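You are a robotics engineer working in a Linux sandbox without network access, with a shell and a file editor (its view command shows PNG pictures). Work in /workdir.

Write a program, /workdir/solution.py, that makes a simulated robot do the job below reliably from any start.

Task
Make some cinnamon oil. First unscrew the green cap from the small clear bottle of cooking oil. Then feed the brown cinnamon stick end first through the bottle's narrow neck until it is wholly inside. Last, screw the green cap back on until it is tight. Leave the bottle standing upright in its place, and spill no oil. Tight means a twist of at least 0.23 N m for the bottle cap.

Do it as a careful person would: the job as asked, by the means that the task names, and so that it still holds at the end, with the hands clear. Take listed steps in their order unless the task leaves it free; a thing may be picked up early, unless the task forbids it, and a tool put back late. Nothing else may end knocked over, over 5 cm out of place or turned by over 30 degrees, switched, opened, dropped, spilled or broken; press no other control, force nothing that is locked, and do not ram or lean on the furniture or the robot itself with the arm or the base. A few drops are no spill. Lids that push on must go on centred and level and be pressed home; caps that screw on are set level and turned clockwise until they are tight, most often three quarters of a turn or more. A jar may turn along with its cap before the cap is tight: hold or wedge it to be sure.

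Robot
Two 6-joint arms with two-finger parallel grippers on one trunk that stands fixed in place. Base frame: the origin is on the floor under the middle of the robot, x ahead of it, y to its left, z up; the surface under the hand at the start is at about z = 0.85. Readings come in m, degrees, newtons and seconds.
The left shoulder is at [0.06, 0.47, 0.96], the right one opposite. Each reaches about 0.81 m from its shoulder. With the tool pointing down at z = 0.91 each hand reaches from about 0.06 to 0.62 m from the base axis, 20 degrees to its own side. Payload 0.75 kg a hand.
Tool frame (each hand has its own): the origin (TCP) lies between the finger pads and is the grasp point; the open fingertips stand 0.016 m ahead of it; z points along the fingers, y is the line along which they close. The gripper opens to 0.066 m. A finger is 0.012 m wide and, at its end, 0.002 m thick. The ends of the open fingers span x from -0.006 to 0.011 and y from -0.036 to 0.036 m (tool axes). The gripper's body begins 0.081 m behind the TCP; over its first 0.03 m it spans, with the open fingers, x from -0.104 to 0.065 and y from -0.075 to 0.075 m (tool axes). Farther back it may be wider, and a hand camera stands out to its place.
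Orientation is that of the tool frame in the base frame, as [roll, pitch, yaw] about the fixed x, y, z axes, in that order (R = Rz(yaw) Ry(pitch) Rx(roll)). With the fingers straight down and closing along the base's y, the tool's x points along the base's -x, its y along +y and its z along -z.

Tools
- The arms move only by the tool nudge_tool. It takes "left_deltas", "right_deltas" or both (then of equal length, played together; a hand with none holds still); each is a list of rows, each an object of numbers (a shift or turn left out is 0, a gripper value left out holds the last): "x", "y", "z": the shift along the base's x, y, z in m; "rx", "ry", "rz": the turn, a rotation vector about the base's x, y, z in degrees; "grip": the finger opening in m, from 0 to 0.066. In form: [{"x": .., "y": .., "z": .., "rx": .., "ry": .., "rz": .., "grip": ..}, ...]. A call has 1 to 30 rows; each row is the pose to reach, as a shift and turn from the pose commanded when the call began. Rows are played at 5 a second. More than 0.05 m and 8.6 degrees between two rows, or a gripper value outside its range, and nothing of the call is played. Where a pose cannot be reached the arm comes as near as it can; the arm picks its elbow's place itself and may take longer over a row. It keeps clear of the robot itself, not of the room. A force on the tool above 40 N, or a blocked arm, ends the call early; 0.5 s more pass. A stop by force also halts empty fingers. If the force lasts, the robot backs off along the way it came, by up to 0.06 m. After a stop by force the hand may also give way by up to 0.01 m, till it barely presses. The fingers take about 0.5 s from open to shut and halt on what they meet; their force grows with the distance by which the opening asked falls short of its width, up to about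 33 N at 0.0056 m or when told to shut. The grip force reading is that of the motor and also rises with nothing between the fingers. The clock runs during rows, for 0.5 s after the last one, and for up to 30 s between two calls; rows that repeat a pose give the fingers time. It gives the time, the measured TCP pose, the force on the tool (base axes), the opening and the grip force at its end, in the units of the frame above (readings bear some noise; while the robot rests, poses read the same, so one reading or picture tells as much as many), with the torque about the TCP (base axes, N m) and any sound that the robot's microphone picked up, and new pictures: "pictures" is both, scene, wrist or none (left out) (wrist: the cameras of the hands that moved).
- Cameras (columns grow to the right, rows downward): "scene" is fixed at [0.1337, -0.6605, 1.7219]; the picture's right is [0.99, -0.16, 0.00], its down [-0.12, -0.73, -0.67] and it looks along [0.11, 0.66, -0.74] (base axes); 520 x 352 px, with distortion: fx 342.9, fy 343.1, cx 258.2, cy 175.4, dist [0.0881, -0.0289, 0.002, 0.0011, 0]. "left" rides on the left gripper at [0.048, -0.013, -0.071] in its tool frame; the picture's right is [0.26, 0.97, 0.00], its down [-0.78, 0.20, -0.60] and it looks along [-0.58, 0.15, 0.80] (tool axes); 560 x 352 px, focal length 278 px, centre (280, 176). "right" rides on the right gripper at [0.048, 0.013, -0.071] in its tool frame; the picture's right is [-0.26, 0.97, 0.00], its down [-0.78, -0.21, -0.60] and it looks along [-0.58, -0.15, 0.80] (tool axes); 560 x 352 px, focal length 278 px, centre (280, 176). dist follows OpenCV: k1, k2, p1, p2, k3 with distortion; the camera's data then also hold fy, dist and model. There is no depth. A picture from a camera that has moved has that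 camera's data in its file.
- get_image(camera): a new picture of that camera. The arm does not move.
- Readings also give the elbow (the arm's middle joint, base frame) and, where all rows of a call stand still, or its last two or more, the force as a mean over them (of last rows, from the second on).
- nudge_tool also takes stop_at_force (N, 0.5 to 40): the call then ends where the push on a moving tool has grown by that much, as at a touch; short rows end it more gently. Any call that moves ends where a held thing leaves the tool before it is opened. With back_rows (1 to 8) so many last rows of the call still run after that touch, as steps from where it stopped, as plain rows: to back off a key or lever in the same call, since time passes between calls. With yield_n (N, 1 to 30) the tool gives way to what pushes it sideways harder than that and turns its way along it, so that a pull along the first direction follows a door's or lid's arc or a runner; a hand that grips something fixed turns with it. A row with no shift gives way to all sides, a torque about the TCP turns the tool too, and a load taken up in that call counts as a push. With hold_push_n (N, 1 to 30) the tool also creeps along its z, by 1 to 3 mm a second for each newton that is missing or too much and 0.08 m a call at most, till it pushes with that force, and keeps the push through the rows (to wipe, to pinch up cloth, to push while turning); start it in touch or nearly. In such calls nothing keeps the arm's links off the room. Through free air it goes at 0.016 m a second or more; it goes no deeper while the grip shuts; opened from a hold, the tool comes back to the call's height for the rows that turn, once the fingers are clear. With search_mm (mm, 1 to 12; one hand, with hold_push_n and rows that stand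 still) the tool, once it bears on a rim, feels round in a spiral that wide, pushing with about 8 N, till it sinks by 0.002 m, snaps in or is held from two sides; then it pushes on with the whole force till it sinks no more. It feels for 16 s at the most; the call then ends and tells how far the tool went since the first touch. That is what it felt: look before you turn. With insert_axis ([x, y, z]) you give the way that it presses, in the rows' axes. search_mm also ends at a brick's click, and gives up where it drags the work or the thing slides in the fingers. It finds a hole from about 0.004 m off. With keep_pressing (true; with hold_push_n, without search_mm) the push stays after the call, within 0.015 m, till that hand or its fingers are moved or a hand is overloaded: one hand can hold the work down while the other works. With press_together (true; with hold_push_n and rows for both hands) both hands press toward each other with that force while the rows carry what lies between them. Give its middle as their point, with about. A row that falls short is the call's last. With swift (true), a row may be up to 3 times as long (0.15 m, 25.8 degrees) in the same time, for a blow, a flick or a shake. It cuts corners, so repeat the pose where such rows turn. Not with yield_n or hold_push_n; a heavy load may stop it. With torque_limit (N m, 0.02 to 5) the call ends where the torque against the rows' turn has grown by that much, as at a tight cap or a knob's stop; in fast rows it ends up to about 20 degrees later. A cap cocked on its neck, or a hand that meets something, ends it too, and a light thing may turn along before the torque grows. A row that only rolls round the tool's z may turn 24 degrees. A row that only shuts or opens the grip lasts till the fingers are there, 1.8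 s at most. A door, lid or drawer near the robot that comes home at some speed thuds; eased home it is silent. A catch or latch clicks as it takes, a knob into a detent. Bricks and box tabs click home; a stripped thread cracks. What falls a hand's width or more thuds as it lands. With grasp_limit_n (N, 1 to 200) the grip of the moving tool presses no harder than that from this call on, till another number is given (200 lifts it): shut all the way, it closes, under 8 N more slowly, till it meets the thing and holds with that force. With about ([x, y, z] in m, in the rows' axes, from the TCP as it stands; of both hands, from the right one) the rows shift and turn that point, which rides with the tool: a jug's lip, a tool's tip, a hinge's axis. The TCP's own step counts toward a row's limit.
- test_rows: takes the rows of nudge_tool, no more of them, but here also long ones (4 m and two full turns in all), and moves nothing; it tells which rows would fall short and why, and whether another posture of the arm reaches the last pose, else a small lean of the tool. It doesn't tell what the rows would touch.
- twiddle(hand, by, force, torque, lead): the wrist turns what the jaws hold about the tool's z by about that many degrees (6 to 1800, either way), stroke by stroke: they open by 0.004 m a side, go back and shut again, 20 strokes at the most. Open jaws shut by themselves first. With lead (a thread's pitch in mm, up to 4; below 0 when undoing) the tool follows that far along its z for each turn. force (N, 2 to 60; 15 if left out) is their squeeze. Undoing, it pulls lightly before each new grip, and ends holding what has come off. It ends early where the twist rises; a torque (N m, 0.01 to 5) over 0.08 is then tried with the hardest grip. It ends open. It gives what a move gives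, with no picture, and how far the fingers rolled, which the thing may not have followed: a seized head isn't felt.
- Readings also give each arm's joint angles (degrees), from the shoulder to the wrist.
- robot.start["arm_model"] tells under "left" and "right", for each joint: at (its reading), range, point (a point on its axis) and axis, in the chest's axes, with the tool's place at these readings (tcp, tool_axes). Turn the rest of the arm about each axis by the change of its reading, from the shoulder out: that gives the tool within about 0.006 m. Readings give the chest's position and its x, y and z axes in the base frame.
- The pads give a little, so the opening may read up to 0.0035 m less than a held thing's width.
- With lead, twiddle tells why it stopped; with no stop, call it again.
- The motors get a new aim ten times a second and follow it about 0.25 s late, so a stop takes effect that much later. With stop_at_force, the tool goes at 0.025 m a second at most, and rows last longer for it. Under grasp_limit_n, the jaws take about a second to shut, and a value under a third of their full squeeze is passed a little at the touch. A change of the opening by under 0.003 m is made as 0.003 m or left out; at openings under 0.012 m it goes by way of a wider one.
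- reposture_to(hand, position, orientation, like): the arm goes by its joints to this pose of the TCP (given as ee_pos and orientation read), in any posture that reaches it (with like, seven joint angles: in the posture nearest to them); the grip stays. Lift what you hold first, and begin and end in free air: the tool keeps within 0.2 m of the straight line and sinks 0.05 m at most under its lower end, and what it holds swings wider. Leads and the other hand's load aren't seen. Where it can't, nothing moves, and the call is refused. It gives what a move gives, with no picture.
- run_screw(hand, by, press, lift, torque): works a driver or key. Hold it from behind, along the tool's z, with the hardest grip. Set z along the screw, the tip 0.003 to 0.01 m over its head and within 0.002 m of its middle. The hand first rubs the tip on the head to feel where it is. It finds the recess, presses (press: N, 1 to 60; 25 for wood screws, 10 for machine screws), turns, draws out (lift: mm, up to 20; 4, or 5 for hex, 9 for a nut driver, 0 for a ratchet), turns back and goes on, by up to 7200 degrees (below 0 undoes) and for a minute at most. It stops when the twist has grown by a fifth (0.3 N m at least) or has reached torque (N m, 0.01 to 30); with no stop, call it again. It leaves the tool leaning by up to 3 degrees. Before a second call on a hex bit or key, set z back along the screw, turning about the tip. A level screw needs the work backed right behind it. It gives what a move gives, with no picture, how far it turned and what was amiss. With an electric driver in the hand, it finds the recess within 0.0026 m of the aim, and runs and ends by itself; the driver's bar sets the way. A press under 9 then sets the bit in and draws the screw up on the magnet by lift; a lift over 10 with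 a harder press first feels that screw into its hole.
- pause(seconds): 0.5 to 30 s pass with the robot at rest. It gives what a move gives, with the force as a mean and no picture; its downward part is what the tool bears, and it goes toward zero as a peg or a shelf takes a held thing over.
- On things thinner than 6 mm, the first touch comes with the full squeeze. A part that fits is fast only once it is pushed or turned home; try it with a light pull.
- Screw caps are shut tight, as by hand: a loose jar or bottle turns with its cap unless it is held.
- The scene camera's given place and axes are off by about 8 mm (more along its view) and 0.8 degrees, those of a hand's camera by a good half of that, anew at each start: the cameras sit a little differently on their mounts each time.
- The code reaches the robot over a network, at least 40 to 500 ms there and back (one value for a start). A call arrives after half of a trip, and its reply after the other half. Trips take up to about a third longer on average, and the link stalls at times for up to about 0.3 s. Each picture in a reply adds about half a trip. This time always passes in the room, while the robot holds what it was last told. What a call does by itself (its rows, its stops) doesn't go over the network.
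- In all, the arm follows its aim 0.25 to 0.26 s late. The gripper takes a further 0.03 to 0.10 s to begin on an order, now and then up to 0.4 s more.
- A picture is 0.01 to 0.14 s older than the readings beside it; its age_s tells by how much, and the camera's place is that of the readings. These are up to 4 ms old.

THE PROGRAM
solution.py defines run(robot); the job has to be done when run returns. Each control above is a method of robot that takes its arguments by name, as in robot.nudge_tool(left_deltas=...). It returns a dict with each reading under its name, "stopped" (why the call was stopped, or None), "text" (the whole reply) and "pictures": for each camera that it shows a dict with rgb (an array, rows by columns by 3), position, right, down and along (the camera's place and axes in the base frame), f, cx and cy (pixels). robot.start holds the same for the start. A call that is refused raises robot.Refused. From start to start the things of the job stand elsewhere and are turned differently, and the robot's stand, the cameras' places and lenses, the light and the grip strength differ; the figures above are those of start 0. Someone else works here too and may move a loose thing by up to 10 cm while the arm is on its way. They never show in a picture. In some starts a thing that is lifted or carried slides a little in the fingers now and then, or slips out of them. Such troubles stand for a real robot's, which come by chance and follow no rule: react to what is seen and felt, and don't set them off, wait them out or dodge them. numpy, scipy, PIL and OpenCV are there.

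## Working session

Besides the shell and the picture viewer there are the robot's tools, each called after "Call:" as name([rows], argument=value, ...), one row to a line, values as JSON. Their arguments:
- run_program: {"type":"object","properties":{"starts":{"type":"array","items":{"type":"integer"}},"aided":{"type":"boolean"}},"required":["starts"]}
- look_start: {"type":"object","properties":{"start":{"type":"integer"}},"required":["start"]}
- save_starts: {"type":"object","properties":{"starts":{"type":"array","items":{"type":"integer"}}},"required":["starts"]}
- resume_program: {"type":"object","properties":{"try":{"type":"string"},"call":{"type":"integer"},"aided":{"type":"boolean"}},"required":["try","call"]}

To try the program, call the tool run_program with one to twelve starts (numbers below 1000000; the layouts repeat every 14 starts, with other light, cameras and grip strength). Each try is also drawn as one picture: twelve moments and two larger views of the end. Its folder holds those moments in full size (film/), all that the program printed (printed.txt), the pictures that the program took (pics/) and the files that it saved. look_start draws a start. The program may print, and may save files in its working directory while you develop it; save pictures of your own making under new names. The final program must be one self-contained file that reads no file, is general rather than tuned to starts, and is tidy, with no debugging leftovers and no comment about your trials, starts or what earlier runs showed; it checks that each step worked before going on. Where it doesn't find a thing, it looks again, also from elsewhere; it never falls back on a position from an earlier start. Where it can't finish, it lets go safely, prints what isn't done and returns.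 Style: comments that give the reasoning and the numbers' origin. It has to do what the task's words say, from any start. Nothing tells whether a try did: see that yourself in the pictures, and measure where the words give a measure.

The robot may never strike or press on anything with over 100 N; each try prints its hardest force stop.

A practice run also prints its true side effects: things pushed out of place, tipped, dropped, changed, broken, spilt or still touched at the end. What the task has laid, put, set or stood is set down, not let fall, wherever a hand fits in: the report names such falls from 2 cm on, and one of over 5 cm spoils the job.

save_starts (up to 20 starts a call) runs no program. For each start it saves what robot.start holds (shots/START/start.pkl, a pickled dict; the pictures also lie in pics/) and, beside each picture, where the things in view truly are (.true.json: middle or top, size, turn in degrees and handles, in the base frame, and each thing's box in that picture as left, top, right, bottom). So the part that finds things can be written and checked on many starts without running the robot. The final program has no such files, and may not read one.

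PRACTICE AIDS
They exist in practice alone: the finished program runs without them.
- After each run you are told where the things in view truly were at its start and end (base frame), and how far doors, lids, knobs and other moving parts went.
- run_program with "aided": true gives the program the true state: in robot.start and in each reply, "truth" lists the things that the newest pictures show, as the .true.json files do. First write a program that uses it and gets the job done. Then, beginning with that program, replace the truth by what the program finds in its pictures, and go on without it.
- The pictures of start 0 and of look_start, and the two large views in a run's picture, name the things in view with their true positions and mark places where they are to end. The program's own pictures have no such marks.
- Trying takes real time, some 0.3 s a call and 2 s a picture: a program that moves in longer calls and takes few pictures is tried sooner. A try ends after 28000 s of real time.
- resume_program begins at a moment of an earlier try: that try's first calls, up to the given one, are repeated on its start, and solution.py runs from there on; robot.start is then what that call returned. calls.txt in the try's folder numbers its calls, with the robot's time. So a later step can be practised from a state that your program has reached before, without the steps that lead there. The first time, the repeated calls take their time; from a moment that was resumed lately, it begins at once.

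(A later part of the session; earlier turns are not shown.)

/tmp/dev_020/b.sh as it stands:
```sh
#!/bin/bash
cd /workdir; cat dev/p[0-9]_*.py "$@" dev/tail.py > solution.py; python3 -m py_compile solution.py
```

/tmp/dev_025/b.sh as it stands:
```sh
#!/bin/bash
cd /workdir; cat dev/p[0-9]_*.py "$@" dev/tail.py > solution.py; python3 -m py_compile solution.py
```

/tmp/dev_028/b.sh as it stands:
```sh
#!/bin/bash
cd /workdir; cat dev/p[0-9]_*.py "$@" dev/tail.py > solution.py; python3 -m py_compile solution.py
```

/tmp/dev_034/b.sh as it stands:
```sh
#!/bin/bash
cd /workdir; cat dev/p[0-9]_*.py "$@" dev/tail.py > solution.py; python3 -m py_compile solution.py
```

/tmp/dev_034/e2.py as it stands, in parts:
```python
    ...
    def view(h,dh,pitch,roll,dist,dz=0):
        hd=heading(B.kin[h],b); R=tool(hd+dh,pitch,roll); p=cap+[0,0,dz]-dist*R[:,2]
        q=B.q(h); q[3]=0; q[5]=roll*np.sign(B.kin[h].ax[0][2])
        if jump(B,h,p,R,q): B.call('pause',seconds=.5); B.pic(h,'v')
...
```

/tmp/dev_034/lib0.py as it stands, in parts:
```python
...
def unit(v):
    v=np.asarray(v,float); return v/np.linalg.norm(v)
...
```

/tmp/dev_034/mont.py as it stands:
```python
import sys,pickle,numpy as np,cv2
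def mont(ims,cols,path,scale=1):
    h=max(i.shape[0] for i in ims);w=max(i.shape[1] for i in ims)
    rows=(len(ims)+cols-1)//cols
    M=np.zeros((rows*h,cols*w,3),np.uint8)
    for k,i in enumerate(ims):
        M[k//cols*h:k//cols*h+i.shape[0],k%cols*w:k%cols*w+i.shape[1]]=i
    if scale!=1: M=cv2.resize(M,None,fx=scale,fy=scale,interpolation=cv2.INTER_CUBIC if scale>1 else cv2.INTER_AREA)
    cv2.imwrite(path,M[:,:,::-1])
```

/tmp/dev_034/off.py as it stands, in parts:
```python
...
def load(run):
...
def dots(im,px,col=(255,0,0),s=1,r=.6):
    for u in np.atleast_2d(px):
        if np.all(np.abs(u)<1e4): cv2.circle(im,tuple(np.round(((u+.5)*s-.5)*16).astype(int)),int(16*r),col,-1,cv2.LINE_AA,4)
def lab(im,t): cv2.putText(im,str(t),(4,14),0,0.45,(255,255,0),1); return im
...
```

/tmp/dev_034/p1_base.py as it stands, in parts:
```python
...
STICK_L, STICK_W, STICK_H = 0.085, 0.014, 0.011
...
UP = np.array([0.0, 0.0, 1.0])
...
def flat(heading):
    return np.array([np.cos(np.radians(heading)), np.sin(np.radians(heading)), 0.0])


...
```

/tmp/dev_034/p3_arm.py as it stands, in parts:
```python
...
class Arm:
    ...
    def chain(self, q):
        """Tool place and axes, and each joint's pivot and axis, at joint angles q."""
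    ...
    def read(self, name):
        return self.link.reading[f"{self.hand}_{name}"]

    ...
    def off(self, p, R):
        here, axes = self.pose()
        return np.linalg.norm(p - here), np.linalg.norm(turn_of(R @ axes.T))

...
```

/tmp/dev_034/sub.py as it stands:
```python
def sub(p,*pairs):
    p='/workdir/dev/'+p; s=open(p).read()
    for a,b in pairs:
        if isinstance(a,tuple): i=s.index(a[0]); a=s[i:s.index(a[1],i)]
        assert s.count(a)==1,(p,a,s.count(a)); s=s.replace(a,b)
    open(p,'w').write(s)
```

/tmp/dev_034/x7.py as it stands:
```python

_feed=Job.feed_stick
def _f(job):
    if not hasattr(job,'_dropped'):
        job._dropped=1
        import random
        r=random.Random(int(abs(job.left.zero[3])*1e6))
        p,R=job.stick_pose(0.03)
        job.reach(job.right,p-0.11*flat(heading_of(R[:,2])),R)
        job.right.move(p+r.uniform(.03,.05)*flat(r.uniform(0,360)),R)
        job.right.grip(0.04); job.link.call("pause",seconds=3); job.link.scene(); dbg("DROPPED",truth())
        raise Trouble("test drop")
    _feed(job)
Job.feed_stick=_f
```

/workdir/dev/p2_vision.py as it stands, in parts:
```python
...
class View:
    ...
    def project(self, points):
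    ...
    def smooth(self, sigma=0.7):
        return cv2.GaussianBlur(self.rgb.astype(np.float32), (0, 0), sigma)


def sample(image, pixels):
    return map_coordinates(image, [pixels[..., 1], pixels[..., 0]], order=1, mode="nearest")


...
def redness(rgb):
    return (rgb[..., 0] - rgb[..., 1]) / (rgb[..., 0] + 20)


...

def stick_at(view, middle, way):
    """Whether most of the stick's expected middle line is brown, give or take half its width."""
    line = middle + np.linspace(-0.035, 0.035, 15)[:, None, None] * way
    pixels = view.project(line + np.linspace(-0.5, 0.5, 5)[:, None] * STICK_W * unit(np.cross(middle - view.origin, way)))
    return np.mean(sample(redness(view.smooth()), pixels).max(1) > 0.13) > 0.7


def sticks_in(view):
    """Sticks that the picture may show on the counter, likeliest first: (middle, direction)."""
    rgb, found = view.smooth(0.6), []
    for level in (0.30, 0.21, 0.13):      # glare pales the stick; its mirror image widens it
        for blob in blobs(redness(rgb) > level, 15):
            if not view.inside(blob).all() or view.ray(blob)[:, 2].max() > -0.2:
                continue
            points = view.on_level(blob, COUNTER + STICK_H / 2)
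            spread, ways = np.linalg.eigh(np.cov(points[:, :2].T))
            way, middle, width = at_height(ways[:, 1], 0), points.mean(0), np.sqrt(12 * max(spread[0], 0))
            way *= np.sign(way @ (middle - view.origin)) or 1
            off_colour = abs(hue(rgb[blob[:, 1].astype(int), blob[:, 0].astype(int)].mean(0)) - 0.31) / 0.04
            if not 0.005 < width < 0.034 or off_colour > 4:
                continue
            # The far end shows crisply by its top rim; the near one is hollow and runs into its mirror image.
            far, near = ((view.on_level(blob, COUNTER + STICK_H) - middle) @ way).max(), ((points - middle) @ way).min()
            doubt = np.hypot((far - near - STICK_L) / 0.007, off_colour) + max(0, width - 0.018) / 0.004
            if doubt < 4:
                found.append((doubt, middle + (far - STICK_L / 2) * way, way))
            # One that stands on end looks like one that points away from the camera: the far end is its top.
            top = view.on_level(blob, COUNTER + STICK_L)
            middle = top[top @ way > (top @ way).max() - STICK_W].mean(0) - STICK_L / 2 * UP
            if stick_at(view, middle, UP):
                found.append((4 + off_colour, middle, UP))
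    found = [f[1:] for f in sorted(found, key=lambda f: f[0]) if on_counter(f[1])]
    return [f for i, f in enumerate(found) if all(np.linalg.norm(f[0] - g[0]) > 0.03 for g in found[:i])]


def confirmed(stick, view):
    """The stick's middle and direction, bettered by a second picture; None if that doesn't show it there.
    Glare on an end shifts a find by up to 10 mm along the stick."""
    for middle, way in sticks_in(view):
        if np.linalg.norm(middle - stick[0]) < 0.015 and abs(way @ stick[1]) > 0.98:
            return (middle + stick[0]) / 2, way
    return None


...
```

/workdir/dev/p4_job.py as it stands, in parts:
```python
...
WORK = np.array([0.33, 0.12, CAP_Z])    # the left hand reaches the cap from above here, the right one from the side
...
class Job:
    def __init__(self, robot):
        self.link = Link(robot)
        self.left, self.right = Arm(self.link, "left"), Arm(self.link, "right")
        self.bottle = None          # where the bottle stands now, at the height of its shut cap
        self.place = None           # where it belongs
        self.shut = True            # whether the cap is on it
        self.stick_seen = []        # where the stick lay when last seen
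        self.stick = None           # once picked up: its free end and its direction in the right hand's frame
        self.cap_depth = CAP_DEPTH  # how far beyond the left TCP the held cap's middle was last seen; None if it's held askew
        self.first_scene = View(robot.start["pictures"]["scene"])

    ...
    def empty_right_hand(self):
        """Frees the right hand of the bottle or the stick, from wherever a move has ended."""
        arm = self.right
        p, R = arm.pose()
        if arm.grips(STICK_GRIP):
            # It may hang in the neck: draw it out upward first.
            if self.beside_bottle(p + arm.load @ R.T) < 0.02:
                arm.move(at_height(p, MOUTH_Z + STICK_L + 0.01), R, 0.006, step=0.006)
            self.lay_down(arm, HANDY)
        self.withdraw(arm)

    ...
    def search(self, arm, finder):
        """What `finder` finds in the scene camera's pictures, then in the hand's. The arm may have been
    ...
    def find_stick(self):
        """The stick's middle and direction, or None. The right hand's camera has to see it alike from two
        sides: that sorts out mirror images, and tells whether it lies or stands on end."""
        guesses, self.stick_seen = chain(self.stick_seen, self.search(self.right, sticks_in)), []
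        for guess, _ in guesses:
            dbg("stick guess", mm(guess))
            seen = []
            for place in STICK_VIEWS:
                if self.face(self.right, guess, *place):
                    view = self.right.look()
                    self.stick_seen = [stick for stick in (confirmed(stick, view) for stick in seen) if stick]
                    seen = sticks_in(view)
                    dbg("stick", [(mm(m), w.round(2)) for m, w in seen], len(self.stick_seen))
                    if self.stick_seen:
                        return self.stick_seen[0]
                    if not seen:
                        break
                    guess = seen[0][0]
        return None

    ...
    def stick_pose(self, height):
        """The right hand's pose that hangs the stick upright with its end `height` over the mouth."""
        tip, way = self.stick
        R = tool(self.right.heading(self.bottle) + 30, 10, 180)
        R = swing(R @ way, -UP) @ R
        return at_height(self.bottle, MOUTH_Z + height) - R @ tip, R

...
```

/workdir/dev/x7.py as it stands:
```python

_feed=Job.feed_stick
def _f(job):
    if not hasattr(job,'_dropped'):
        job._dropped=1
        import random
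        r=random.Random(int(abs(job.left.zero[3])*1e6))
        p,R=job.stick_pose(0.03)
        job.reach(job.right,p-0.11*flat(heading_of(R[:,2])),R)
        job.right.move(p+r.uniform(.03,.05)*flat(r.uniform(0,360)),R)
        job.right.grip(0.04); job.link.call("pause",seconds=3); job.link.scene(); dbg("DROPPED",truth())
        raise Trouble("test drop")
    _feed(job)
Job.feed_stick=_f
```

```bash
cd /workdir/dev; cat > t10.py <<'EOF'
exec(open('/workdir/dev/off.py').read().split("if __name__")[0])
def dbg(*a): pass
def feats(view,middle):
    rgb=view.smooth()
    line = middle + np.linspace(-0.035, 0.035, 15)[:, None, None] * UP
    side=unit(np.cross(middle - view.origin, UP))
    red=sample(redness(rgb),view.project(line+np.array([-1.3,-.5,-.25,0,.25,.5,1.3])[:,None]*STICK_W*side))
    on=red[:,1:-1].max(1); off=red[:,[0,-1]].max(1)
    top=sample(redness(rgb),view.project(middle+np.array([0.06,0.07])[:,None]*UP))
    return np.round([np.median(on),np.median(off),np.mean(on>off+.08),np.mean(on>2*off+.04)],2)
rows=[]
for d in sorted(glob.glob('/workdir/runs/03[124]_*')):
    L,V=load(os.path.basename(d))
    for k,v in V.items():
        if k<0 or v.name=='left': continue
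        T=L[k][2].get('truth') or []
        st=[x for x in T if 'cinn' in x['name']]
        for m,w in sticks_in(v):
            if w[2]:
                true=bool(st) and np.linalg.norm(np.array(st[0]['centre'])-m)<0.02 and st[0]['centre'][2]>0.88
                rows.append((true,v.name,os.path.basename(d),k,(m*1e3).round()[:2],feats(v,m)))
pickle.dump(rows,open('/tmp/rows.pkl','wb'))
for name in ('scene','right'):
    for t in (True,False):
        R=[r for r in rows if r[0]==t and r[1]==name]
        F=np.array([r[5] for r in R])
        print(name,t,len(R))
        if len(R): print(np.percentile(F,[0,10,50,90,100],axis=0).round(2)); print('pass',(F[:,2]>.7).sum(),(F[:,3]>.7).sum())
for r in rows:
    if r[1]=='right' and (r[0] or r[5][3]>.7): print(*r)
EOF
time python3 t10.py
```

```text
scene True 24
[[0.21 0.   0.8  0.8 ]
 [0.27 0.01 0.8  0.8 ]
 [0.31 0.02 1.   0.84]
 [0.32 0.05 1.   1.  ]
 [0.33 0.05 1.   1.  ]]
pass 24 24
scene False 243
[[0.14 0.   0.   0.  ]
 [0.16 0.04 0.   0.  ]
 [0.22 0.19 0.33 0.  ]
 [0.4  0.28 1.   0.93]
 [0.44 0.3  1.   1.  ]]
pass 79 35
right True 24
[[0.3  0.   1.   0.8 ]
 [0.3  0.   1.   0.87]
 [0.34 0.01 1.   1.  ]
 [0.35 0.06 1.   1.  ]
 [0.36 0.12 1.   1.  ]]
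pass 24 24
right False 561
[[0.13 0.   0.   0.  ]
 [0.19 0.03 0.   0.  ]
 [0.27 0.16 0.33 0.07]
 [0.36 0.27 1.   1.  ]
 [0.39 0.33 1.   1.  ]]
pass 225 171
False right 031_start39 232 [404. -85.] [0.35 0.04 1.   1.  ]
False right 031_start39 270 [377.  -4.] [0.37 0.04 1.   1.  ]
False right 031_start39 292 [363. -38.] [0.26 0.03 0.73 0.73]
False right 031_start39 296 [377.  -2.] [0.37 0.04 1.   1.  ]
False right 031_start39 323 [376.  -5.] [0.37 0.04 1.   1.  ]
False right 031_start39 334 [329.  -8.] [0.34 0.04 0.93 0.87]
False right 031_start39 352 [376.  -6.] [0.37 0.04 1.   1.  ]
False right 031_start39 378 [378.  -2.] [0.37 0.04 1.   1.  ]
False right 031_start39 422 [377.  -4.] [0.37 0.04 1.   1.  ]
False right 031_start39 448 [378.  -0.] [0.37 0.04 1.   1.  ]
False right 031_start39 470 [363. -38.] [0.26 0.03 0.73 0.73]
False right 031_start39 474 [377.  -3.] [0.37 0.04 1.   1.  ]
False right 031_start39 498 [362. -39.] [0.26 0.03 0.73 0.73]
False right 031_start39 502 [377.  -2.] [0.37 0.04 1.   1.  ]
False right 031_start39 517 [328.  -9.] [0.32 0.04 0.8  0.8 ]
False right 031_start39 534 [377.  -2.] [0.37 0.04 1.   1.  ]
False right 031_start39 565 [376.  -5.] [0.37 0.03 1.   1.  ]
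False right 031_start39 589 [362. -39.] [0.25 0.02 0.73 0.73]
False right 031_start39 593 [377.  -2.] [0.37 0.04 1.   1.  ]
False right 031_start39 624 [377.  -4.] [0.37 0.04 1.   1.  ]
False right 031_start39 650 [377.  -2.] [0.37 0.04 1.   1.  ]
False right 031_start39 683 [377.  -5.] [0.37 0.04 1.   1.  ]
False right 031_start39 711 [376.  -3.] [0.37 0.04 1.   1.  ]
False right 031_start39 733 [362. -39.] [0.26 0.03 0.73 0.73]
False right 031_start39 737 [377.  -2.] [0.37 0.04 1.   1.  ]
False right 031_start39 761 [361. -38.] [0.26 0.03 0.73 0.73]
False right 031_start39 765 [376.  -2.] [0.37 0.03 1.   1.  ]
False right 031_start39 774 [328. -10.] [0.32 0.04 0.73 0.73]
False right 031_start39 787 [362. -39.] [0.25 0.03 0.73 0.73]
False right 031_start39 791 [377.  -2.] [0.37 0.04 1.   1.  ]
False right 031_start39 818 [377.  -4.] [0.37 0.04 1.   1.  ]
False right 031_start39 844 [361. -41.] [0.26 0.03 0.73 0.73]
False right 031_start39 848 [377.  -3.] [0.37 0.04 1.   1.  ]
False right 031_start39 877 [376.  -6.] [0.37 0.04 1.   1.  ]
False right 031_start39 904 [376.  -5.] [0.37 0.04 1.   1.  ]
False right 031_start39 931 [376.  -5.] [0.37 0.04 1.   1.  ]
False right 031_start39 1169 [377.   4.] [0.36 0.04 1.   1.  ]
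False right 031_start39 1178 [ 695. -102.] [0.24 0.04 0.8  0.73]
False right 031_start39 1237 [377.   4.] [0.36 0.04 1.   1.  ]
False right 031_start39 1305 [377.   4.] [0.36 0.04 1.   1.  ]
False right 031_start39 1314 [ 696. -102.] [0.24 0.04 0.8  0.73]
False right 031_start39 1375 [377.   4.] [0.36 0.04 1.   1.  ]
False right 031_start39 1445 [378.   4.] [0.36 0.04 1.   1.  ]
False right 031_start39 1517 [378.   4.] [0.36 0.04 1.   1.  ]
False right 031_start39 1526 [ 692. -103.] [0.24 0.04 0.8  0.73]
False right 031_start43 11 [589.  97.] [0.33 0.13 0.93 0.8 ]
False right 031_start43 182 [446. -62.] [0.39 0.06 1.   1.  ]
False right 031_start43 182 [646. 135.] [0.38 0.13 1.   1.  ]
False right 031_start43 186 [428. -72.] [0.38 0.06 1.   1.  ]
False right 031_start43 191 [428. -65.] [0.36 0.06 0.93 0.93]
False right 031_start43 223 [627. 131.] [0.36 0.14 1.   0.93]
False right 031_start43 265 [627. 131.] [0.36 0.12 1.   0.93]
False right 031_start43 282 [626. 131.] [0.36 0.12 1.   0.93]
False right 031_start43 299 [627. 132.] [0.36 0.15 1.   0.8 ]
False right 031_start43 333 [625. 130.] [0.36 0.12 1.   0.93]
False right 031_start43 352 [629. 132.] [0.36 0.13 1.   1.  ]
False right 031_start43 394 [628. 132.] [0.36 0.14 1.   1.  ]
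False right 031_start43 402 [629. 131.] [0.36 0.15 1.   0.8 ]
False right 031_start43 419 [628. 132.] [0.36 0.14 1.   0.87]
False right 031_start43 453 [628. 132.] [0.36 0.14 1.   0.93]
False right 031_start43 470 [628. 132.] [0.35 0.15 1.   0.87]
False right 031_start43 578 [627. 131.] [0.36 0.15 1.   0.73]
False right 031_start43 595 [628. 133.] [0.36 0.11 1.   0.87]
False right 031_start43 622 [625. 131.] [0.36 0.13 1.   0.93]
False right 031_start45 5 [ 397. -304.] [0.37 0.03 1.   1.  ]
False right 031_start45 7 [ 397. -304.] [0.37 0.03 1.   1.  ]
False right 031_start45 190 [ 360. -300.] [0.35 0.03 0.73 0.73]
False right 031_start45 194 [ 349. -321.] [0.35 0.03 0.93 0.93]
True right 031_start45 230 [301.  83.] [0.36 0.07 1.   0.8 ]
False right 031_start46 158 [ 410. -164.] [0.33 0.02 0.87 0.87]
True right 031_start46 194 [361.  85.] [0.33 0.03 1.   1.  ]
False right 031_start46 276 [380.  85.] [0.35 0.02 0.87 0.8 ]
False right 031_start50 11 [551. 103.] [0.33 0.11 1.   1.  ]
False right 031_start50 213 [320. -93.] [0.39 0.07 0.93 0.87]
False right 031_start50 217 [290. -89.] [0.37 0.06 1.   1.  ]
False right 031_start50 252 [551.  97.] [0.36 0.15 0.93 0.87]
False right 031_start50 252 [456.  40.] [0.31 0.09 0.8  0.73]
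False right 031_start50 290 [ 343. -167.] [0.38 0.06 1.   1.  ]
False right 031_start50 299 [ 304. -119.] [0.38 0.06 1.   1.  ]
False right 031_start50 303 [ 284. -125.] [0.38 0.06 1.   1.  ]
False right 031_start50 308 [ 287. -122.] [0.37 0.06 0.93 0.93]
False right 031_start55 7 [ 659. -141.] [0.21 0.03 0.93 0.93]
False right 031_start55 179 [ 385. -176.] [0.38 0.05 0.93 0.87]
False right 031_start55 179 [662. 145.] [0.34 0.13 1.   1.  ]
False right 031_start55 183 [ 358. -172.] [0.36 0.05 0.93 0.93]
False right 031_start55 188 [ 372. -166.] [0.36 0.05 0.87 0.87]
False right 031_start55 256 [367. 140.] [0.37 0.15 1.   0.73]
False right 031_start55 365 [366. 140.] [0.37 0.04 1.   1.  ]
False right 031_start55 382 [365. 138.] [0.36 0.04 1.   1.  ]
False right 031_start55 398 [365. 138.] [0.36 0.04 1.   1.  ]
False right 032_start39 265 [390. -74.] [0.35 0.04 1.   1.  ]
True right 032_start39 318 [298. 135.] [0.34 0.12 1.   0.8 ]
False right 032_start39 437 [ 344. -172.] [0.37 0.04 1.   1.  ]
False right 032_start39 441 [ 335. -178.] [0.36 0.04 1.   1.  ]
False right 032_start43 11 [592. 269.] [0.26 0.05 1.   0.93]
False right 032_start43 195 [447. -61.] [0.38 0.06 1.   1.  ]
False right 032_start43 199 [428. -71.] [0.38 0.06 1.   0.93]
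False right 032_start43 238 [635. 143.] [0.37 0.12 0.93 0.8 ]
False right 032_start43 270 [ 342. -171.] [0.39 0.06 1.   1.  ]
False right 032_start43 274 [ 331. -177.] [0.38 0.06 1.   1.  ]
False right 032_start44 11 [598.  24.] [0.29 0.08 0.87 0.87]
False right 032_start44 15 [612.  72.] [0.23 0.04 0.8  0.8 ]
False right 032_start44 193 [565. -45.] [0.16 0.04 0.73 0.73]
False right 032_start44 197 [ 417. -201.] [0.36 0.03 0.93 0.93]
False right 032_start44 268 [ 344. -169.] [0.36 0.03 1.   1.  ]
False right 032_start44 268 [532. -48.] [0.19 0.03 0.73 0.73]
False right 032_start44 272 [ 335. -173.] [0.36 0.03 0.87 0.87]
False right 032_start44 277 [ 352. -164.] [0.35 0.02 0.73 0.73]
False right 032_start45 5 [ 397. -305.] [0.37 0.03 1.   1.  ]
False right 032_start45 7 [ 397. -304.] [0.37 0.03 1.   1.  ]
False right 032_start45 182 [ 349. -320.] [0.36 0.03 0.87 0.87]
False right 032_start45 187 [ 367. -320.] [0.36 0.03 0.87 0.87]
False right 032_start45 222 [320. 106.] [0.18 0.02 0.8  0.8 ]
False right 032_start45 235 [321. 106.] [0.19 0.02 0.8  0.8 ]
False right 032_start45 244 [321. 106.] [0.17 0.03 0.8  0.8 ]
False right 032_start45 261 [319. 133.] [0.18 0.01 0.73 0.73]
True right 032_start45 375 [348. 151.] [0.36 0.01 1.   1.  ]
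True right 032_start45 379 [347. 149.] [0.35 0.02 1.   1.  ]
True right 032_start45 395 [347. 149.] [0.35 0.02 1.   1.  ]
True right 032_start45 411 [347. 149.] [0.35 0.02 1.   1.  ]
False right 032_start48 5 [ 691. -391.] [0.19 0.01 0.87 0.93]
False right 032_start48 184 [342. -45.] [0.33 0.01 0.87 0.93]
False right 032_start48 239 [ 342. -167.] [0.35 0.01 1.   1.  ]
False right 032_start48 243 [ 331. -173.] [0.34 0.01 1.   1.  ]
True right 032_start48 291 [288. 130.] [0.34 0.07 1.   1.  ]
True right 032_start48 374 [288. 130.] [0.34 0.   1.   1.  ]
True right 032_start48 378 [288. 129.] [0.3  0.01 1.   1.  ]
False right 032_start48 378 [252.  81.] [0.17 0.01 0.87 0.93]
True right 032_start48 383 [288. 129.] [0.34 0.   1.   1.  ]
False right 032_start48 387 [267. 104.] [0.27 0.01 0.93 0.93]
True right 032_start48 387 [289. 129.] [0.31 0.   1.   0.87]
True right 032_start48 401 [288. 130.] [0.35 0.01 1.   1.  ]
True right 032_start48 405 [288. 129.] [0.32 0.01 1.   0.93]
False right 032_start48 405 [249.  82.] [0.15 0.01 0.87 1.  ]
True right 032_start48 410 [288. 129.] [0.34 0.   1.   1.  ]
True right 032_start48 414 [289. 130.] [0.31 0.   1.   0.87]
True right 032_start48 428 [288. 130.] [0.34 0.   1.   1.  ]
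True right 032_start48 432 [287. 128.] [0.33 0.01 1.   1.  ]
True right 032_start48 437 [288. 130.] [0.35 0.01 1.   1.  ]
True right 032_start48 441 [289. 130.] [ 0.3  -0.    1.    0.93]
True right 032_start48 446 [289. 130.] [0.34 0.01 1.   1.  ]
False right 032_start48 446 [597. 268.] [0.23 0.01 0.73 0.8 ]
False right 032_start48 446 [381. 114.] [0.19 0.02 0.87 0.87]
False right 032_start48 450 [267.  96.] [0.24 0.01 0.93 1.  ]
True right 032_start48 450 [288. 129.] [ 0.3  -0.    1.    0.93]
True right 032_start48 455 [289. 130.] [0.34 0.   1.   1.  ]
False right 032_start48 455 [600. 270.] [0.23 0.01 0.73 0.8 ]
True right 032_start48 459 [288. 129.] [0.31 0.   1.   0.87]
False right 032_start48 508 [ 348. -169.] [0.35 0.01 1.   1.  ]
False right 032_start48 512 [ 340. -175.] [0.35 0.01 1.   1.  ]
False right 032_start52 11 [419.  63.] [0.28 0.03 0.87 0.87]
False right 032_start52 15 [525. 187.] [0.29 0.09 1.   0.73]
False right 032_start52 214 [ 258. -190.] [0.34 0.01 0.8  0.87]
False right 032_start52 252 [251. -86.] [0.34 0.01 0.8  0.8 ]
False right 034_start12 5 [ 689. -366.] [0.23 0.05 0.8  0.73]
False right 034_start12 196 [ 318. -263.] [0.37 0.06 1.   1.  ]
False right 034_start12 201 [ 328. -259.] [0.37 0.05 0.87 0.87]
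False right 034_start30 5 [ 691. -220.] [0.2  0.04 0.73 0.73]
False right 034_start30 11 [601.  25.] [0.26 0.08 0.87 0.8 ]
False right 034_start30 15 [614.  73.] [0.25 0.06 0.87 0.8 ]
False right 034_start30 315 [ 427. -181.] [0.36 0.05 0.87 0.8 ]
False right 034_start30 328 [ 496. -246.] [0.37 0.05 0.93 0.93]
False right 034_start35 5 [ 429. -260.] [0.34 0.05 1.   1.  ]
False right 034_start35 7 [ 429. -260.] [0.34 0.05 1.   1.  ]
False right 034_start35 183 [ 422. -273.] [0.36 0.06 0.93 0.93]
False right 034_start35 188 [ 428. -283.] [0.37 0.07 0.87 0.87]
False right 034_start35 214 [ 416. -271.] [0.37 0.06 0.93 0.93]
False right 034_start57 252 [443. -63.] [ 0.34 -0.    1.    1.  ]
False right 034_start57 256 [426. -72.] [ 0.33 -0.    0.93  1.  ]
False right 034_start57 275 [396. -16.] [ 0.35 -0.    1.    1.  ]
False right 034_start57 279 [376. -20.] [ 0.34 -0.    0.87  0.93]
False right 034_start62 224 [390. -61.] [0.34 0.04 0.8  0.87]
False right 034_start62 229 [390. -67.] [0.33 0.04 0.8  0.8 ]
False right 034_start62 375 [418. -47.] [0.26 0.08 1.   0.93]
False right 034_start62 432 [418. -47.] [0.26 0.09 1.   0.87]
False right 034_start62 437 [502. 183.] [0.3  0.08 1.   0.87]
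False right 034_start62 489 [417. -46.] [0.26 0.08 1.   0.93]
False right 034_start63 5 [ 427. -260.] [0.32 0.03 1.   1.  ]
False right 034_start63 7 [ 428. -259.] [0.33 0.04 1.   1.  ]
False right 034_start63 179 [ 419. -277.] [0.34 0.05 0.93 0.93]
False right 034_start64 5 [ 660. -233.] [0.21 0.05 0.73 0.73]
False right 034_start64 218 [291. -94.] [0.36 0.05 1.   1.  ]
False right 034_start65 15 [418. -58.] [0.32 0.02 1.   1.  ]
False right 034_start65 194 [398. -48.] [0.34 0.02 0.8  0.8 ]
False right 034_start65 199 [404. -55.] [0.35 0.02 1.   1.  ]
False right 034_start66 195 [ 259. -189.] [0.34 0.02 0.87 0.93]
False right 034_start67 5 [ 671. -226.] [0.17 0.04 0.8  0.87]
False right 034_start67 200 [ 413. -151.] [0.35 0.04 1.   1.  ]
False right 034_start68 15 [674.  87.] [0.29 0.04 1.   1.  ]
False right 034_start68 192 [ 316. -263.] [0.38 0.07 0.93 0.93]
False right 034_start68 197 [ 322. -262.] [0.38 0.07 0.87 0.87]
False right 034_start7 5 [ 435. -257.] [0.33 0.03 1.   1.  ]
False right 034_start7 7 [ 435. -257.] [0.33 0.03 1.   1.  ]
False right 034_start7 15 [526.  14.] [ 0.22 -0.    0.73  0.8 ]
False right 034_start7 179 [ 417. -274.] [0.33 0.04 0.8  0.8 ]
real	0m44.227s
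user	0m42.877s
sys	0m3.380s
```

```bash
cd /workdir/dev; cat > /tmp/e.py <<'EOF'
import sys; sys.path.insert(0,'/workdir/dev')
from sub import sub
sub('p2_vision.py',
(('def stick_at(view, middle, way):','def sticks_in(view):'),
'''def stick_at(view, middle, way, level=0.13):
    """Whether most of the stick's expected middle line, give or take half its width, is brown and browner than what is beside it."""
    line = middle + np.linspace(-0.035, 0.035, 15)[:, None, None] * way
    aside = np.array([-1.4, -0.5, -0.25, 0, 0.25, 0.5, 1.4])[:, None] * STICK_W * unit(np.cross(middle - view.origin, way))
    red = sample(redness(view.smooth()), view.project(line + aside))
    return np.mean(red[:, 1:-1].max(1) > np.maximum(level, red[:, [0, -1]].max(1) + level / 2)) > 0.7


def sticks_in(view, hung=None):'''),
('''    """Sticks that the picture may show on the counter, likeliest first: (middle, direction)."""''',
'''    """Sticks that the picture may show on the counter, likeliest first: (middle, direction).
    One can stand on end only if it has dropped so, near the place where it `hung` upright."""'''),
('''            if stick_at(view, middle, UP):''','''            if hung is not None and np.linalg.norm((middle - hung)[:2]) < 0.18 and stick_at(view, middle, UP, 0.22):'''),
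('''    for middle, way in sticks_in(view):
        if np.linalg.norm(middle - stick[0])''','''    for middle, way in sticks_in(view, stick[0]):
        if np.linalg.norm(middle - stick[0])'''))
EOF
cat sub.py; cp p2_vision.py /tmp/p2_before.py; python3 /tmp/e.py; grep -n "def stick_at" -A14 p2_vision.py
```

```text
def sub(p,*pairs):
    p='/workdir/dev/'+p; s=open(p).read()
    for a,b in pairs:
        if isinstance(a,tuple): i=s.index(a[0]); a=s[i:s.index(a[1],i)]
        assert s.count(a)==1,(p,a,s.count(a)); s=s.replace(a,b)
    open(p,'w').write(s)
349:def stick_at(view, middle, way, level=0.13):
350-    """Whether most of the stick's expected middle line, give or take half its width, is brown and browner than what is beside it."""
351-    line = middle + np.linspace(-0.035, 0.035, 15)[:, None, None] * way
352-    aside = np.array([-1.4, -0.5, -0.25, 0, 0.25, 0.5, 1.4])[:, None] * STICK_W * unit(np.cross(middle - view.origin, way))
353-    red = sample(redness(view.smooth()), view.project(line + aside))
354-    return np.mean(red[:, 1:-1].max(1) > np.maximum(level, red[:, [0, -1]].max(1) + level / 2)) > 0.7
355-
356-
357-def sticks_in(view, hung=None):def sticks_in(view):
358-    """Sticks that the picture may show on the counter, likeliest first: (middle, direction).
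359-    One can stand on end only if it has dropped so, near the place where it `hung` upright."""
360-    rgb, found = view.smooth(0.6), []
361-    for level in (0.30, 0.21, 0.13):      # glare pales the stick; its mirror image widens it
362-        for blob in blobs(redness(rgb) > level, 15):
363-            if not view.inside(blob).all() or view.ray(blob)[:, 2].max() > -0.2:
```

```bash
cd /workdir/dev; cat > /tmp/e.py <<'EOF'
import sys; sys.path.insert(0,'/workdir/dev')
from sub import sub
sub('p2_vision.py',('def sticks_in(view, hung=None):def sticks_in(view):','def sticks_in(view, hung=None):'))
sub('p4_job.py',
('''        self.stick = None           # once picked up''','''        self.hung = None            # where it was last to hang upright
        self.stick = None           # once picked up'''),
('''        guesses, self.stick_seen = chain(self.stick_seen, self.search(self.right, sticks_in)), []''',
'''        guesses, self.stick_seen = chain(self.stick_seen, self.search(self.right, lambda view: sticks_in(view, self.hung))), []'''),
('''                    seen = sticks_in(view)
''','''                    seen = sticks_in(view, self.hung)
'''),
('''        arm = self.right
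        p, R = self.stick_pose(0.03)
''','''        arm, self.hung = self.right, self.bottle
        p, R = self.stick_pose(0.03)
'''))
EOF
python3 /tmp/e.py
sed -i 's/        p,R=job.stick_pose(0.03)/        p,R=job.stick_pose(0.03); job.hung=job.bottle/' x7.py
cat > t11.py <<'EOF'
exec(open('/workdir/dev/off.py').read().split("if __name__")[0])
def dbg(*a): pass
n=0;ok=0;nt=0
for d in sorted(glob.glob('/workdir/runs/029_*')+glob.glob('/workdir/runs/03[0124]_*')):
    L,V=load(os.path.basename(d)); last=None
    for k,v in V.items():
        if k<0 or v.name=='left': continue
        T=L[k][2].get('truth') or []
        st=[x for x in T if 'cinn' in x['name']]
        if st: last=st[0]
        if v.name=='right' and abs(v.kw.get('opening',0)-0.05)<0.002 and v.kw['p'][2]<0.9 and last:
            m=np.array(last['centre']); w=flat(last['yaw'])
            res=[stick_at(v,m,ww) for ww in (w,flat(last['yaw']+90))]
            n+=1; ok+=any(res)
            if not any(res): print('pinch check fails',d,k,(m-v.kw['p']).round(3))
        for m,w in sticks_in(v,WORK):
            if w[2]:
                c=np.array(last['centre']) if last else np.zeros(3)
                true=np.linalg.norm(c-m)<0.02 and c[2]>0.88
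                nt+=true
                if not true and np.linalg.norm((c-m)[:2])>0.08: print('false',os.path.basename(d),k,v.name,(m*1e3).round(),(c*1e3).round())
print(n,ok,nt)
EOF
time python3 t11.py
```

```text
false 029_start38 9 scene [457.  96. 892.] [ 255. -140.  856.]
false 029_start38 11 right [413.  59. 893.] [ 255. -140.  856.]
pinch check fails /workdir/runs/029_start41 200 [-0.044  0.025 -0.032]
pinch check fails /workdir/runs/029_start41 218 [ 0.037  0.009 -0.033]
false 030_start50 21 right [447.  35. 893.] [326. -64. 856.]
false 030_start52 28 right [419.  59. 893.] [ 255. -140.  856.]
pinch check fails /workdir/runs/030_start55 208 [ 0.039  0.006 -0.033]
false 031_start43 436 right [503. 166. 892.] [345.   4. 856.]
false 031_start50 252 right [456.  40. 893.] [366.  55. 856.]
pinch check fails /workdir/runs/031_start55 188 [ 0.039  0.005 -0.033]
pinch check fails /workdir/runs/032_start44 277 [ 0.022  0.224 -0.033]
pinch check fails /workdir/runs/032_start48 189 [ 0.025  0.064 -0.034]
false 032_start52 11 right [419.  63. 893.] [ 255. -140.  856.]
pinch check fails /workdir/runs/034_start57 261 [-0.023  0.066 -0.032]
false 034_start62 361 right [496. 178. 892.] [465.  82. 856.]
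false 034_start62 418 right [497. 176. 892.] [465.  82. 856.]
false 034_start62 475 right [496. 177. 892.] [465.  82. 856.]
131 124 43
real	0m54.731s
user	0m51.747s
sys	0m3.970s
```

```bash
cd /workdir/dev; cat > t12.py <<'EOF'
exec(open('/workdir/dev/off.py').read().split("if __name__")[0])
ims=[]
for d,k in (('029_start41',200),('029_start41',218),('030_start55',208),('031_start55',188),('034_start57',261)):
    L,V=load(d); v=V[k]
    st=[x for kk in V if kk<=k and kk>0 for x in (L[kk][2].get('truth') or []) if 'cinn' in x['name']][-1]
    m=np.array(st['centre']); way=flat(st['yaw'])
    line = m + np.linspace(-0.035, 0.035, 15)[:, None, None] * way
    aside = np.array([-1.4, -0.5, -0.25, 0, 0.25, 0.5, 1.4])[:, None] * STICK_W * unit(np.cross(m - v.origin, way))
    px=v.project(line+aside); red=sample(redness(v.smooth()),px)
    print(d,k,np.median(red,0).round(2)); os.system(f'grep -A1 "^.{k-3} \|^.{k} " /workdir/runs/{d}/dbg.txt | grep -v "go fine" | cut -c1-150')
    im=v.rgb.copy(); dots(im,px.reshape(-1,2)); ims.append(lab(im,d))
mont(ims,3,'/workdir/dev/m.png',0.8)
EOF
python3 t12.py
```

```text
[197 162s] stick close [(array([-0.7, -0.4,  0. ]), 1.0, 85.0)] [ 0.8478  0.5304 -0.    ] coo(351,112,939 y161 t0) cin(418,-160,856 y31 t0) bot(330,20
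[215 174s] stick close [(array([-0.1,  0.3,  0. ]), 1.0, 85.9)] [ 0.7945  0.6073 -0.    ] coo(351,112,939 y161 t0) cin(334,-141,856 y36 t0) bot(330,20
[205 167s] stick close [(array([ 0.3,  0.3, -0. ]), 1.0, 84.9)] [ 0.8499  0.5269 -0.    ] coo(351,113,939 y161 t0) cin(418,-160,856 y31 t0) bot(331,20
[185 156s] stick close [(array([-0.2,  0.2, -0. ]), 1.0, 84.8)] [ 0.8478  0.5304 -0.    ] coo(352,113,939 y161 t0) cin(418,-160,856 y31 t0) bot(298,47
[258 214s] stick close [(array([ 1.1,  0.5, -0. ]), 1.0, 85.3)] [ 0.7108  0.7034 -0.    ] coo(340,120,939 y159 t0) cin(477,-46,856 y45 t0) bot(301,466
029_start41 200 [0.16 0.35 0.11 0.09 0.07 0.07 0.06]
029_start41 218 [0.37 0.06 0.06 0.05 0.   0.   0.  ]
030_start55 208 [0.35 0.   0.   0.   0.   0.   0.04]
031_start55 188 [0.35 0.   0.   0.   0.   0.   0.04]
034_start57 261 [-0.01 -0.01 -0.01 -0.01 -0.01 -0.02 -0.01]/workdir/dev/t12.py:10: SyntaxWarning: invalid escape sequence '\|'
  print(d,k,np.median(red,0).round(2)); os.system(f'grep -A1 "^.{k-3} \|^.{k} " /workdir/runs/{d}/dbg.txt | grep -v "go fine" | cut -c1-150')
```

View /workdir/dev/m.png

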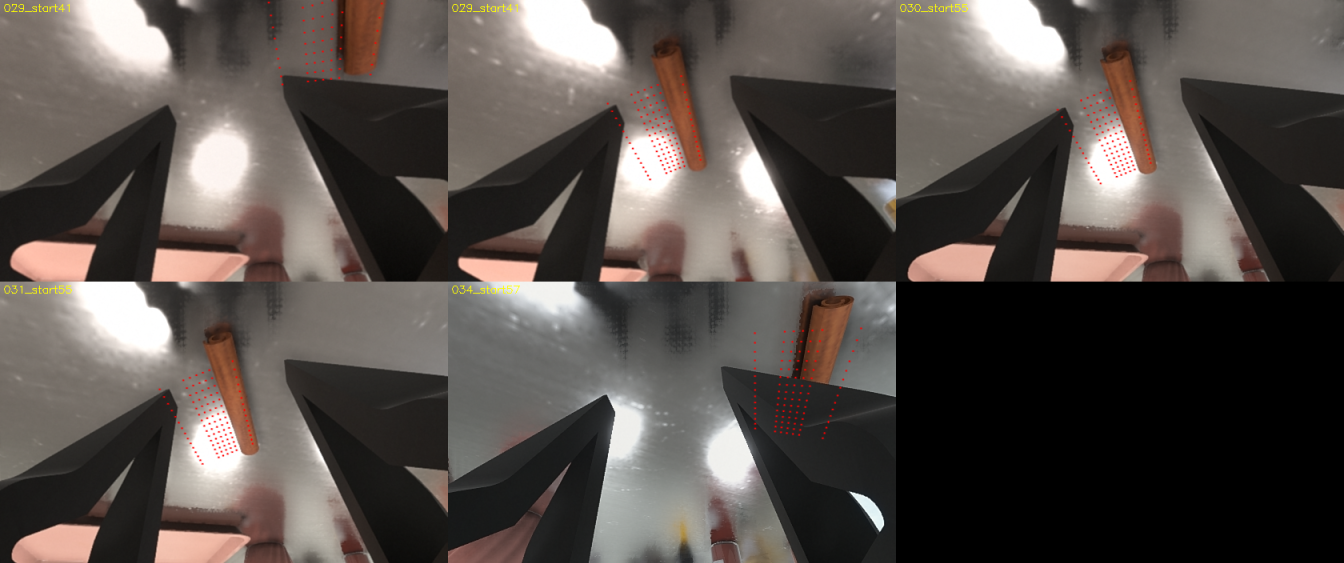

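```bash
cd /workdir; dev/b.sh dev/x7.py; echo ok
```

```text
ok
```

Call:
run_program(starts=[39,45,46,48,55,62], aided=true)

```text
start 39: the program ran to its end; ended at 570 s after 312 calls; force stops 0; side effects: none; picture: runs/035_start39/film.png
truly, at the start (base frame, m): cooking oil bottle middle [0.462, 0.034, 0.939], turned 21.0 degrees; cinnamon stick middle [0.429, -0.101, 0.856], turned -97.0 degrees; saucepan lid middle [0.5, 0.717, 0.965], turned 90.0 degrees; teaspoon middle [0.54, -0.54, 0.857], turned 90.0 degrees; dahlia middle [0.66, 0.388, 0.952], turned -1.0 degrees; saucepan middle [0.5, 0.8, 0.899], turned 90.0 degrees; bud vase middle [0.633, 0.4, 0.917], turned 0.0 degrees
truly, at the end (base frame, m): cooking oil bottle middle [0.465, 0.035, 0.939], turned 27.0 degrees; saucepan lid middle [0.5, 0.717, 0.965], turned 90.0 degrees; teaspoon middle [0.54, -0.54, 0.857], turned 90.0 degrees; dahlia middle [0.66, 0.388, 0.952], turned -1.0 degrees; saucepan middle [0.5, 0.8, 0.899], turned 90.0 degrees; bud vase middle [0.633, 0.4, 0.917], turned 0.0 degrees
Setback in putting the cinnamon stick in: test drop.
Done: the stick is in the oil, the cap is tight and the bottle stands in its place.

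start 45: the program ran to its end; ended at 235 s after 141 calls; force stops 0; side effects: cinnamon is still touched; oil/cap is still touched; picture: runs/035_start45/film.png
truly, at the start (base frame, m): cooking oil bottle middle [0.397, 0.108, 0.939], turned 91.0 degrees; cinnamon stick middle [0.398, -0.294, 0.856], turned 40.0 degrees; saucepan lid middle [0.5, 0.617, 0.965], turned 90.0 degrees; saucepan middle [0.5, 0.7, 0.899], turned 90.0 degrees; bottle cap middle [0.397, 0.108, 1.023], turned 91.0 degrees; teaspoon middle [0.54, -0.64, 0.857], turned 90.0 degrees
truly, at the end (base frame, m): cooking oil bottle middle [0.32, 0.112, 0.939], turned 79.0 degrees; cinnamon stick middle [0.339, -0.051, 0.904], turned 55.0 degrees; bottle cap middle [0.301, 0.473, 1.153], turned -46.0 degrees; chilli sauce bottle middle [0.582, 0.08, 0.908], turned 0.0 degrees; bottle cap middle [0.582, 0.08, 0.961], turned 0.0 degrees; saucepan lid middle [0.5, 0.617, 0.965], turned 90.0 degrees; ceramic pot middle [0.703, -0.115, 0.902], turned 80.0 degrees
Setback in putting the cinnamon stick in: test drop.
Setback in putting the cinnamon stick in: the right hand cannot reach [ 0.33  -0.06   0.882] on a straight way.
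FAIL ValueError('zero-size array to reduction operation minimum which has no identity')

start 46: the program ran to its end; ended at 533 s after 352 calls; force stops 0; side effects: cinnamon was dropped, not set down; picture: runs/035_start46/film.png
truly, at the start (base frame, m): cooking oil bottle middle [0.336, 0.114, 0.939], turned 50.0 degrees; cinnamon stick middle [0.466, -0.178, 0.856], turned 178.0 degrees; saucepan lid middle [0.55, 0.617, 0.965], turned 90.0 degrees; bottle cap middle [0.336, 0.114, 1.023], turned 50.0 degrees; saucepan middle [0.55, 0.7, 0.899], turned 90.0 degrees; teaspoon middle [0.59, -0.64, 0.857], turned 90.0 degrees
truly, at the end (base frame, m): cooking oil bottle middle [0.333, 0.119, 0.939], turned 50.0 degrees; bottle cap middle [0.333, 0.119, 1.023], turned 116.0 degrees; teaspoon middle [0.59, -0.64, 0.857], turned 90.0 degrees
Setback in putting the cinnamon stick in: test drop.
Setback in putting the cinnamon stick in: the cinnamon stick was not found within reach.
Setback in putting the cinnamon stick in: the cinnamon stick was not found within reach.
Setback in putting the cinnamon stick in: the cinnamon stick was not found within reach.
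Setback in putting the cinnamon stick in: the cinnamon stick was not found within reach.
Not done: putting the cinnamon stick in.

start 48: the program ran to its end; ended at 725 s after 386 calls; force stops 0; side effects: none; picture: runs/035_start48/film.png
truly, at the start (base frame, m): cooking oil bottle middle [0.309, 0.001, 0.939], turned 167.0 degrees; cinnamon stick middle [0.397, -0.06, 0.856], turned 0.0 degrees; saucepan lid middle [0.5, 0.717, 0.965], turned 90.0 degrees; teaspoon middle [0.54, -0.54, 0.857], turned 90.0 degrees; bottle cap middle [0.517, 0.18, 0.961], turned 0.0 degrees; dahlia middle [0.66, 0.388, 0.952], turned -1.0 degrees; bud vase middle [0.633, 0.4, 0.917], turned 0.0 degrees; saucepan middle [0.5, 0.8, 0.899], turned 90.0 degrees; chilli sauce bottle middle [0.517, 0.18, 0.908], turned 0.0 degrees
truly, at the end (base frame, m): cooking oil bottle middle [0.31, -0.002, 0.939], turned 164.0 degrees; saucepan lid middle [0.5, 0.717, 0.965], turned 90.0 degrees; teaspoon middle [0.54, -0.54, 0.857], turned 90.0 degrees; bottle cap middle [0.517, 0.18, 0.961], turned 0.0 degrees; dahlia middle [0.66, 0.388, 0.952], turned -1.0 degrees; bud vase middle [0.633, 0.4, 0.917], turned 0.0 degrees; saucepan middle [0.5, 0.8, 0.899], turned 90.0 degrees; chilli sauce bottle middle [0.517, 0.18, 0.908], turned 0.0 degrees
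Setback in putting the cinnamon stick in: test drop.
Setback in putting the cinnamon stick in: the cinnamon stick was not found within reach.
Setback in putting the cinnamon stick in: stopped in row 4 (right hand): the held thing left the tool; the commanded pose is now the measured one.
Done: the stick is in the oil, the cap is tight and the bottle stands in its place.

start 55: the program ran to its end; ended at 698 s after 440 calls; force stops 0; side effects: none; picture: runs/035_start55/film.png
truly, at the start (base frame, m): cooking oil bottle middle [0.444, 0.06, 0.939], turned 152.0 degrees; cinnamon stick middle [0.418, -0.16, 0.856], turned 31.0 degrees; saucepan lid middle [0.5, 0.717, 0.965], turned 90.0 degrees; teaspoon middle [0.54, -0.54, 0.857], turned 90.0 degrees; dahlia middle [0.66, 0.388, 0.952], turned -1.0 degrees; saucepan middle [0.5, 0.8, 0.899], turned 90.0 degrees; bud vase middle [0.633, 0.4, 0.917], turned 0.0 degrees
truly, at the end (base frame, m): cooking oil bottle middle [0.44, 0.062, 0.939], turned 150.0 degrees; teaspoon middle [0.54, -0.54, 0.857], turned 90.0 degrees; dahlia middle [0.66, 0.388, 0.952], turned -1.0 degrees; saucepan middle [0.5, 0.8, 0.899], turned 90.0 degrees; bud vase middle [0.633, 0.4, 0.917], turned 0.0 degrees
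Setback in putting the cinnamon stick in: test drop.
Setback in putting the cinnamon stick in: the cinnamon stick was not found within reach.
Setback in putting the cinnamon stick in: stopped (right hand): the held thing left the tool; the commanded pose is now the measured one.
Done: the stick is in the oil, the cap is tight and the bottle stands in its place.

start 62: the program ran to its end; ended at 276 s after 142 calls; force stops 0; side effects: cinnamon is still touched; oil/cap is still touched; picture: runs/035_start62/film.png
truly, at the start (base frame, m): cooking oil bottle middle [0.309, 0.001, 0.939], turned 167.0 degrees; cinnamon stick middle [0.397, -0.06, 0.856], turned 0.0 degrees; saucepan lid middle [0.5, 0.717, 0.965], turned 90.0 degrees; teaspoon middle [0.54, -0.54, 0.857], turned 90.0 degrees; bottle cap middle [0.517, 0.18, 0.961], turned 0.0 degrees; dahlia middle [0.66, 0.388, 0.952], turned -1.0 degrees; bud vase middle [0.633, 0.4, 0.917], turned 0.0 degrees; saucepan middle [0.5, 0.8, 0.899], turned 90.0 degrees; chilli sauce bottle middle [0.517, 0.18, 0.908], turned 0.0 degrees
truly, at the end (base frame, m): cooking oil bottle middle [0.338, 0.111, 0.939], turned 167.0 degrees; cinnamon stick middle [0.34, -0.063, 0.907], turned 55.0 degrees; bottle cap middle [0.3, 0.468, 1.156], turned 26.0 degrees; chilli sauce bottle middle [0.517, 0.18, 0.908], turned 0.0 degrees; bottle cap middle [0.517, 0.18, 0.961], turned 0.0 degrees; ceramic pot middle [0.703, -0.015, 0.902], turned 80.0 degrees; large tray middle [0.713, -0.225, 0.858], turned 0.0 degrees; dahlia middle [0.66, 0.388, 0.952], turned -1.0 degrees; bud vase middle [0.633, 0.4, 0.917], turned 0.0 degrees
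Setback in putting the cinnamon stick in: test drop.
Setback in putting the cinnamon stick in: the right hand cannot reach [ 0.33  -0.06   0.882] on a straight way.
FAIL ValueError('zero-size array to reduction operation minimum which has no identity')
```

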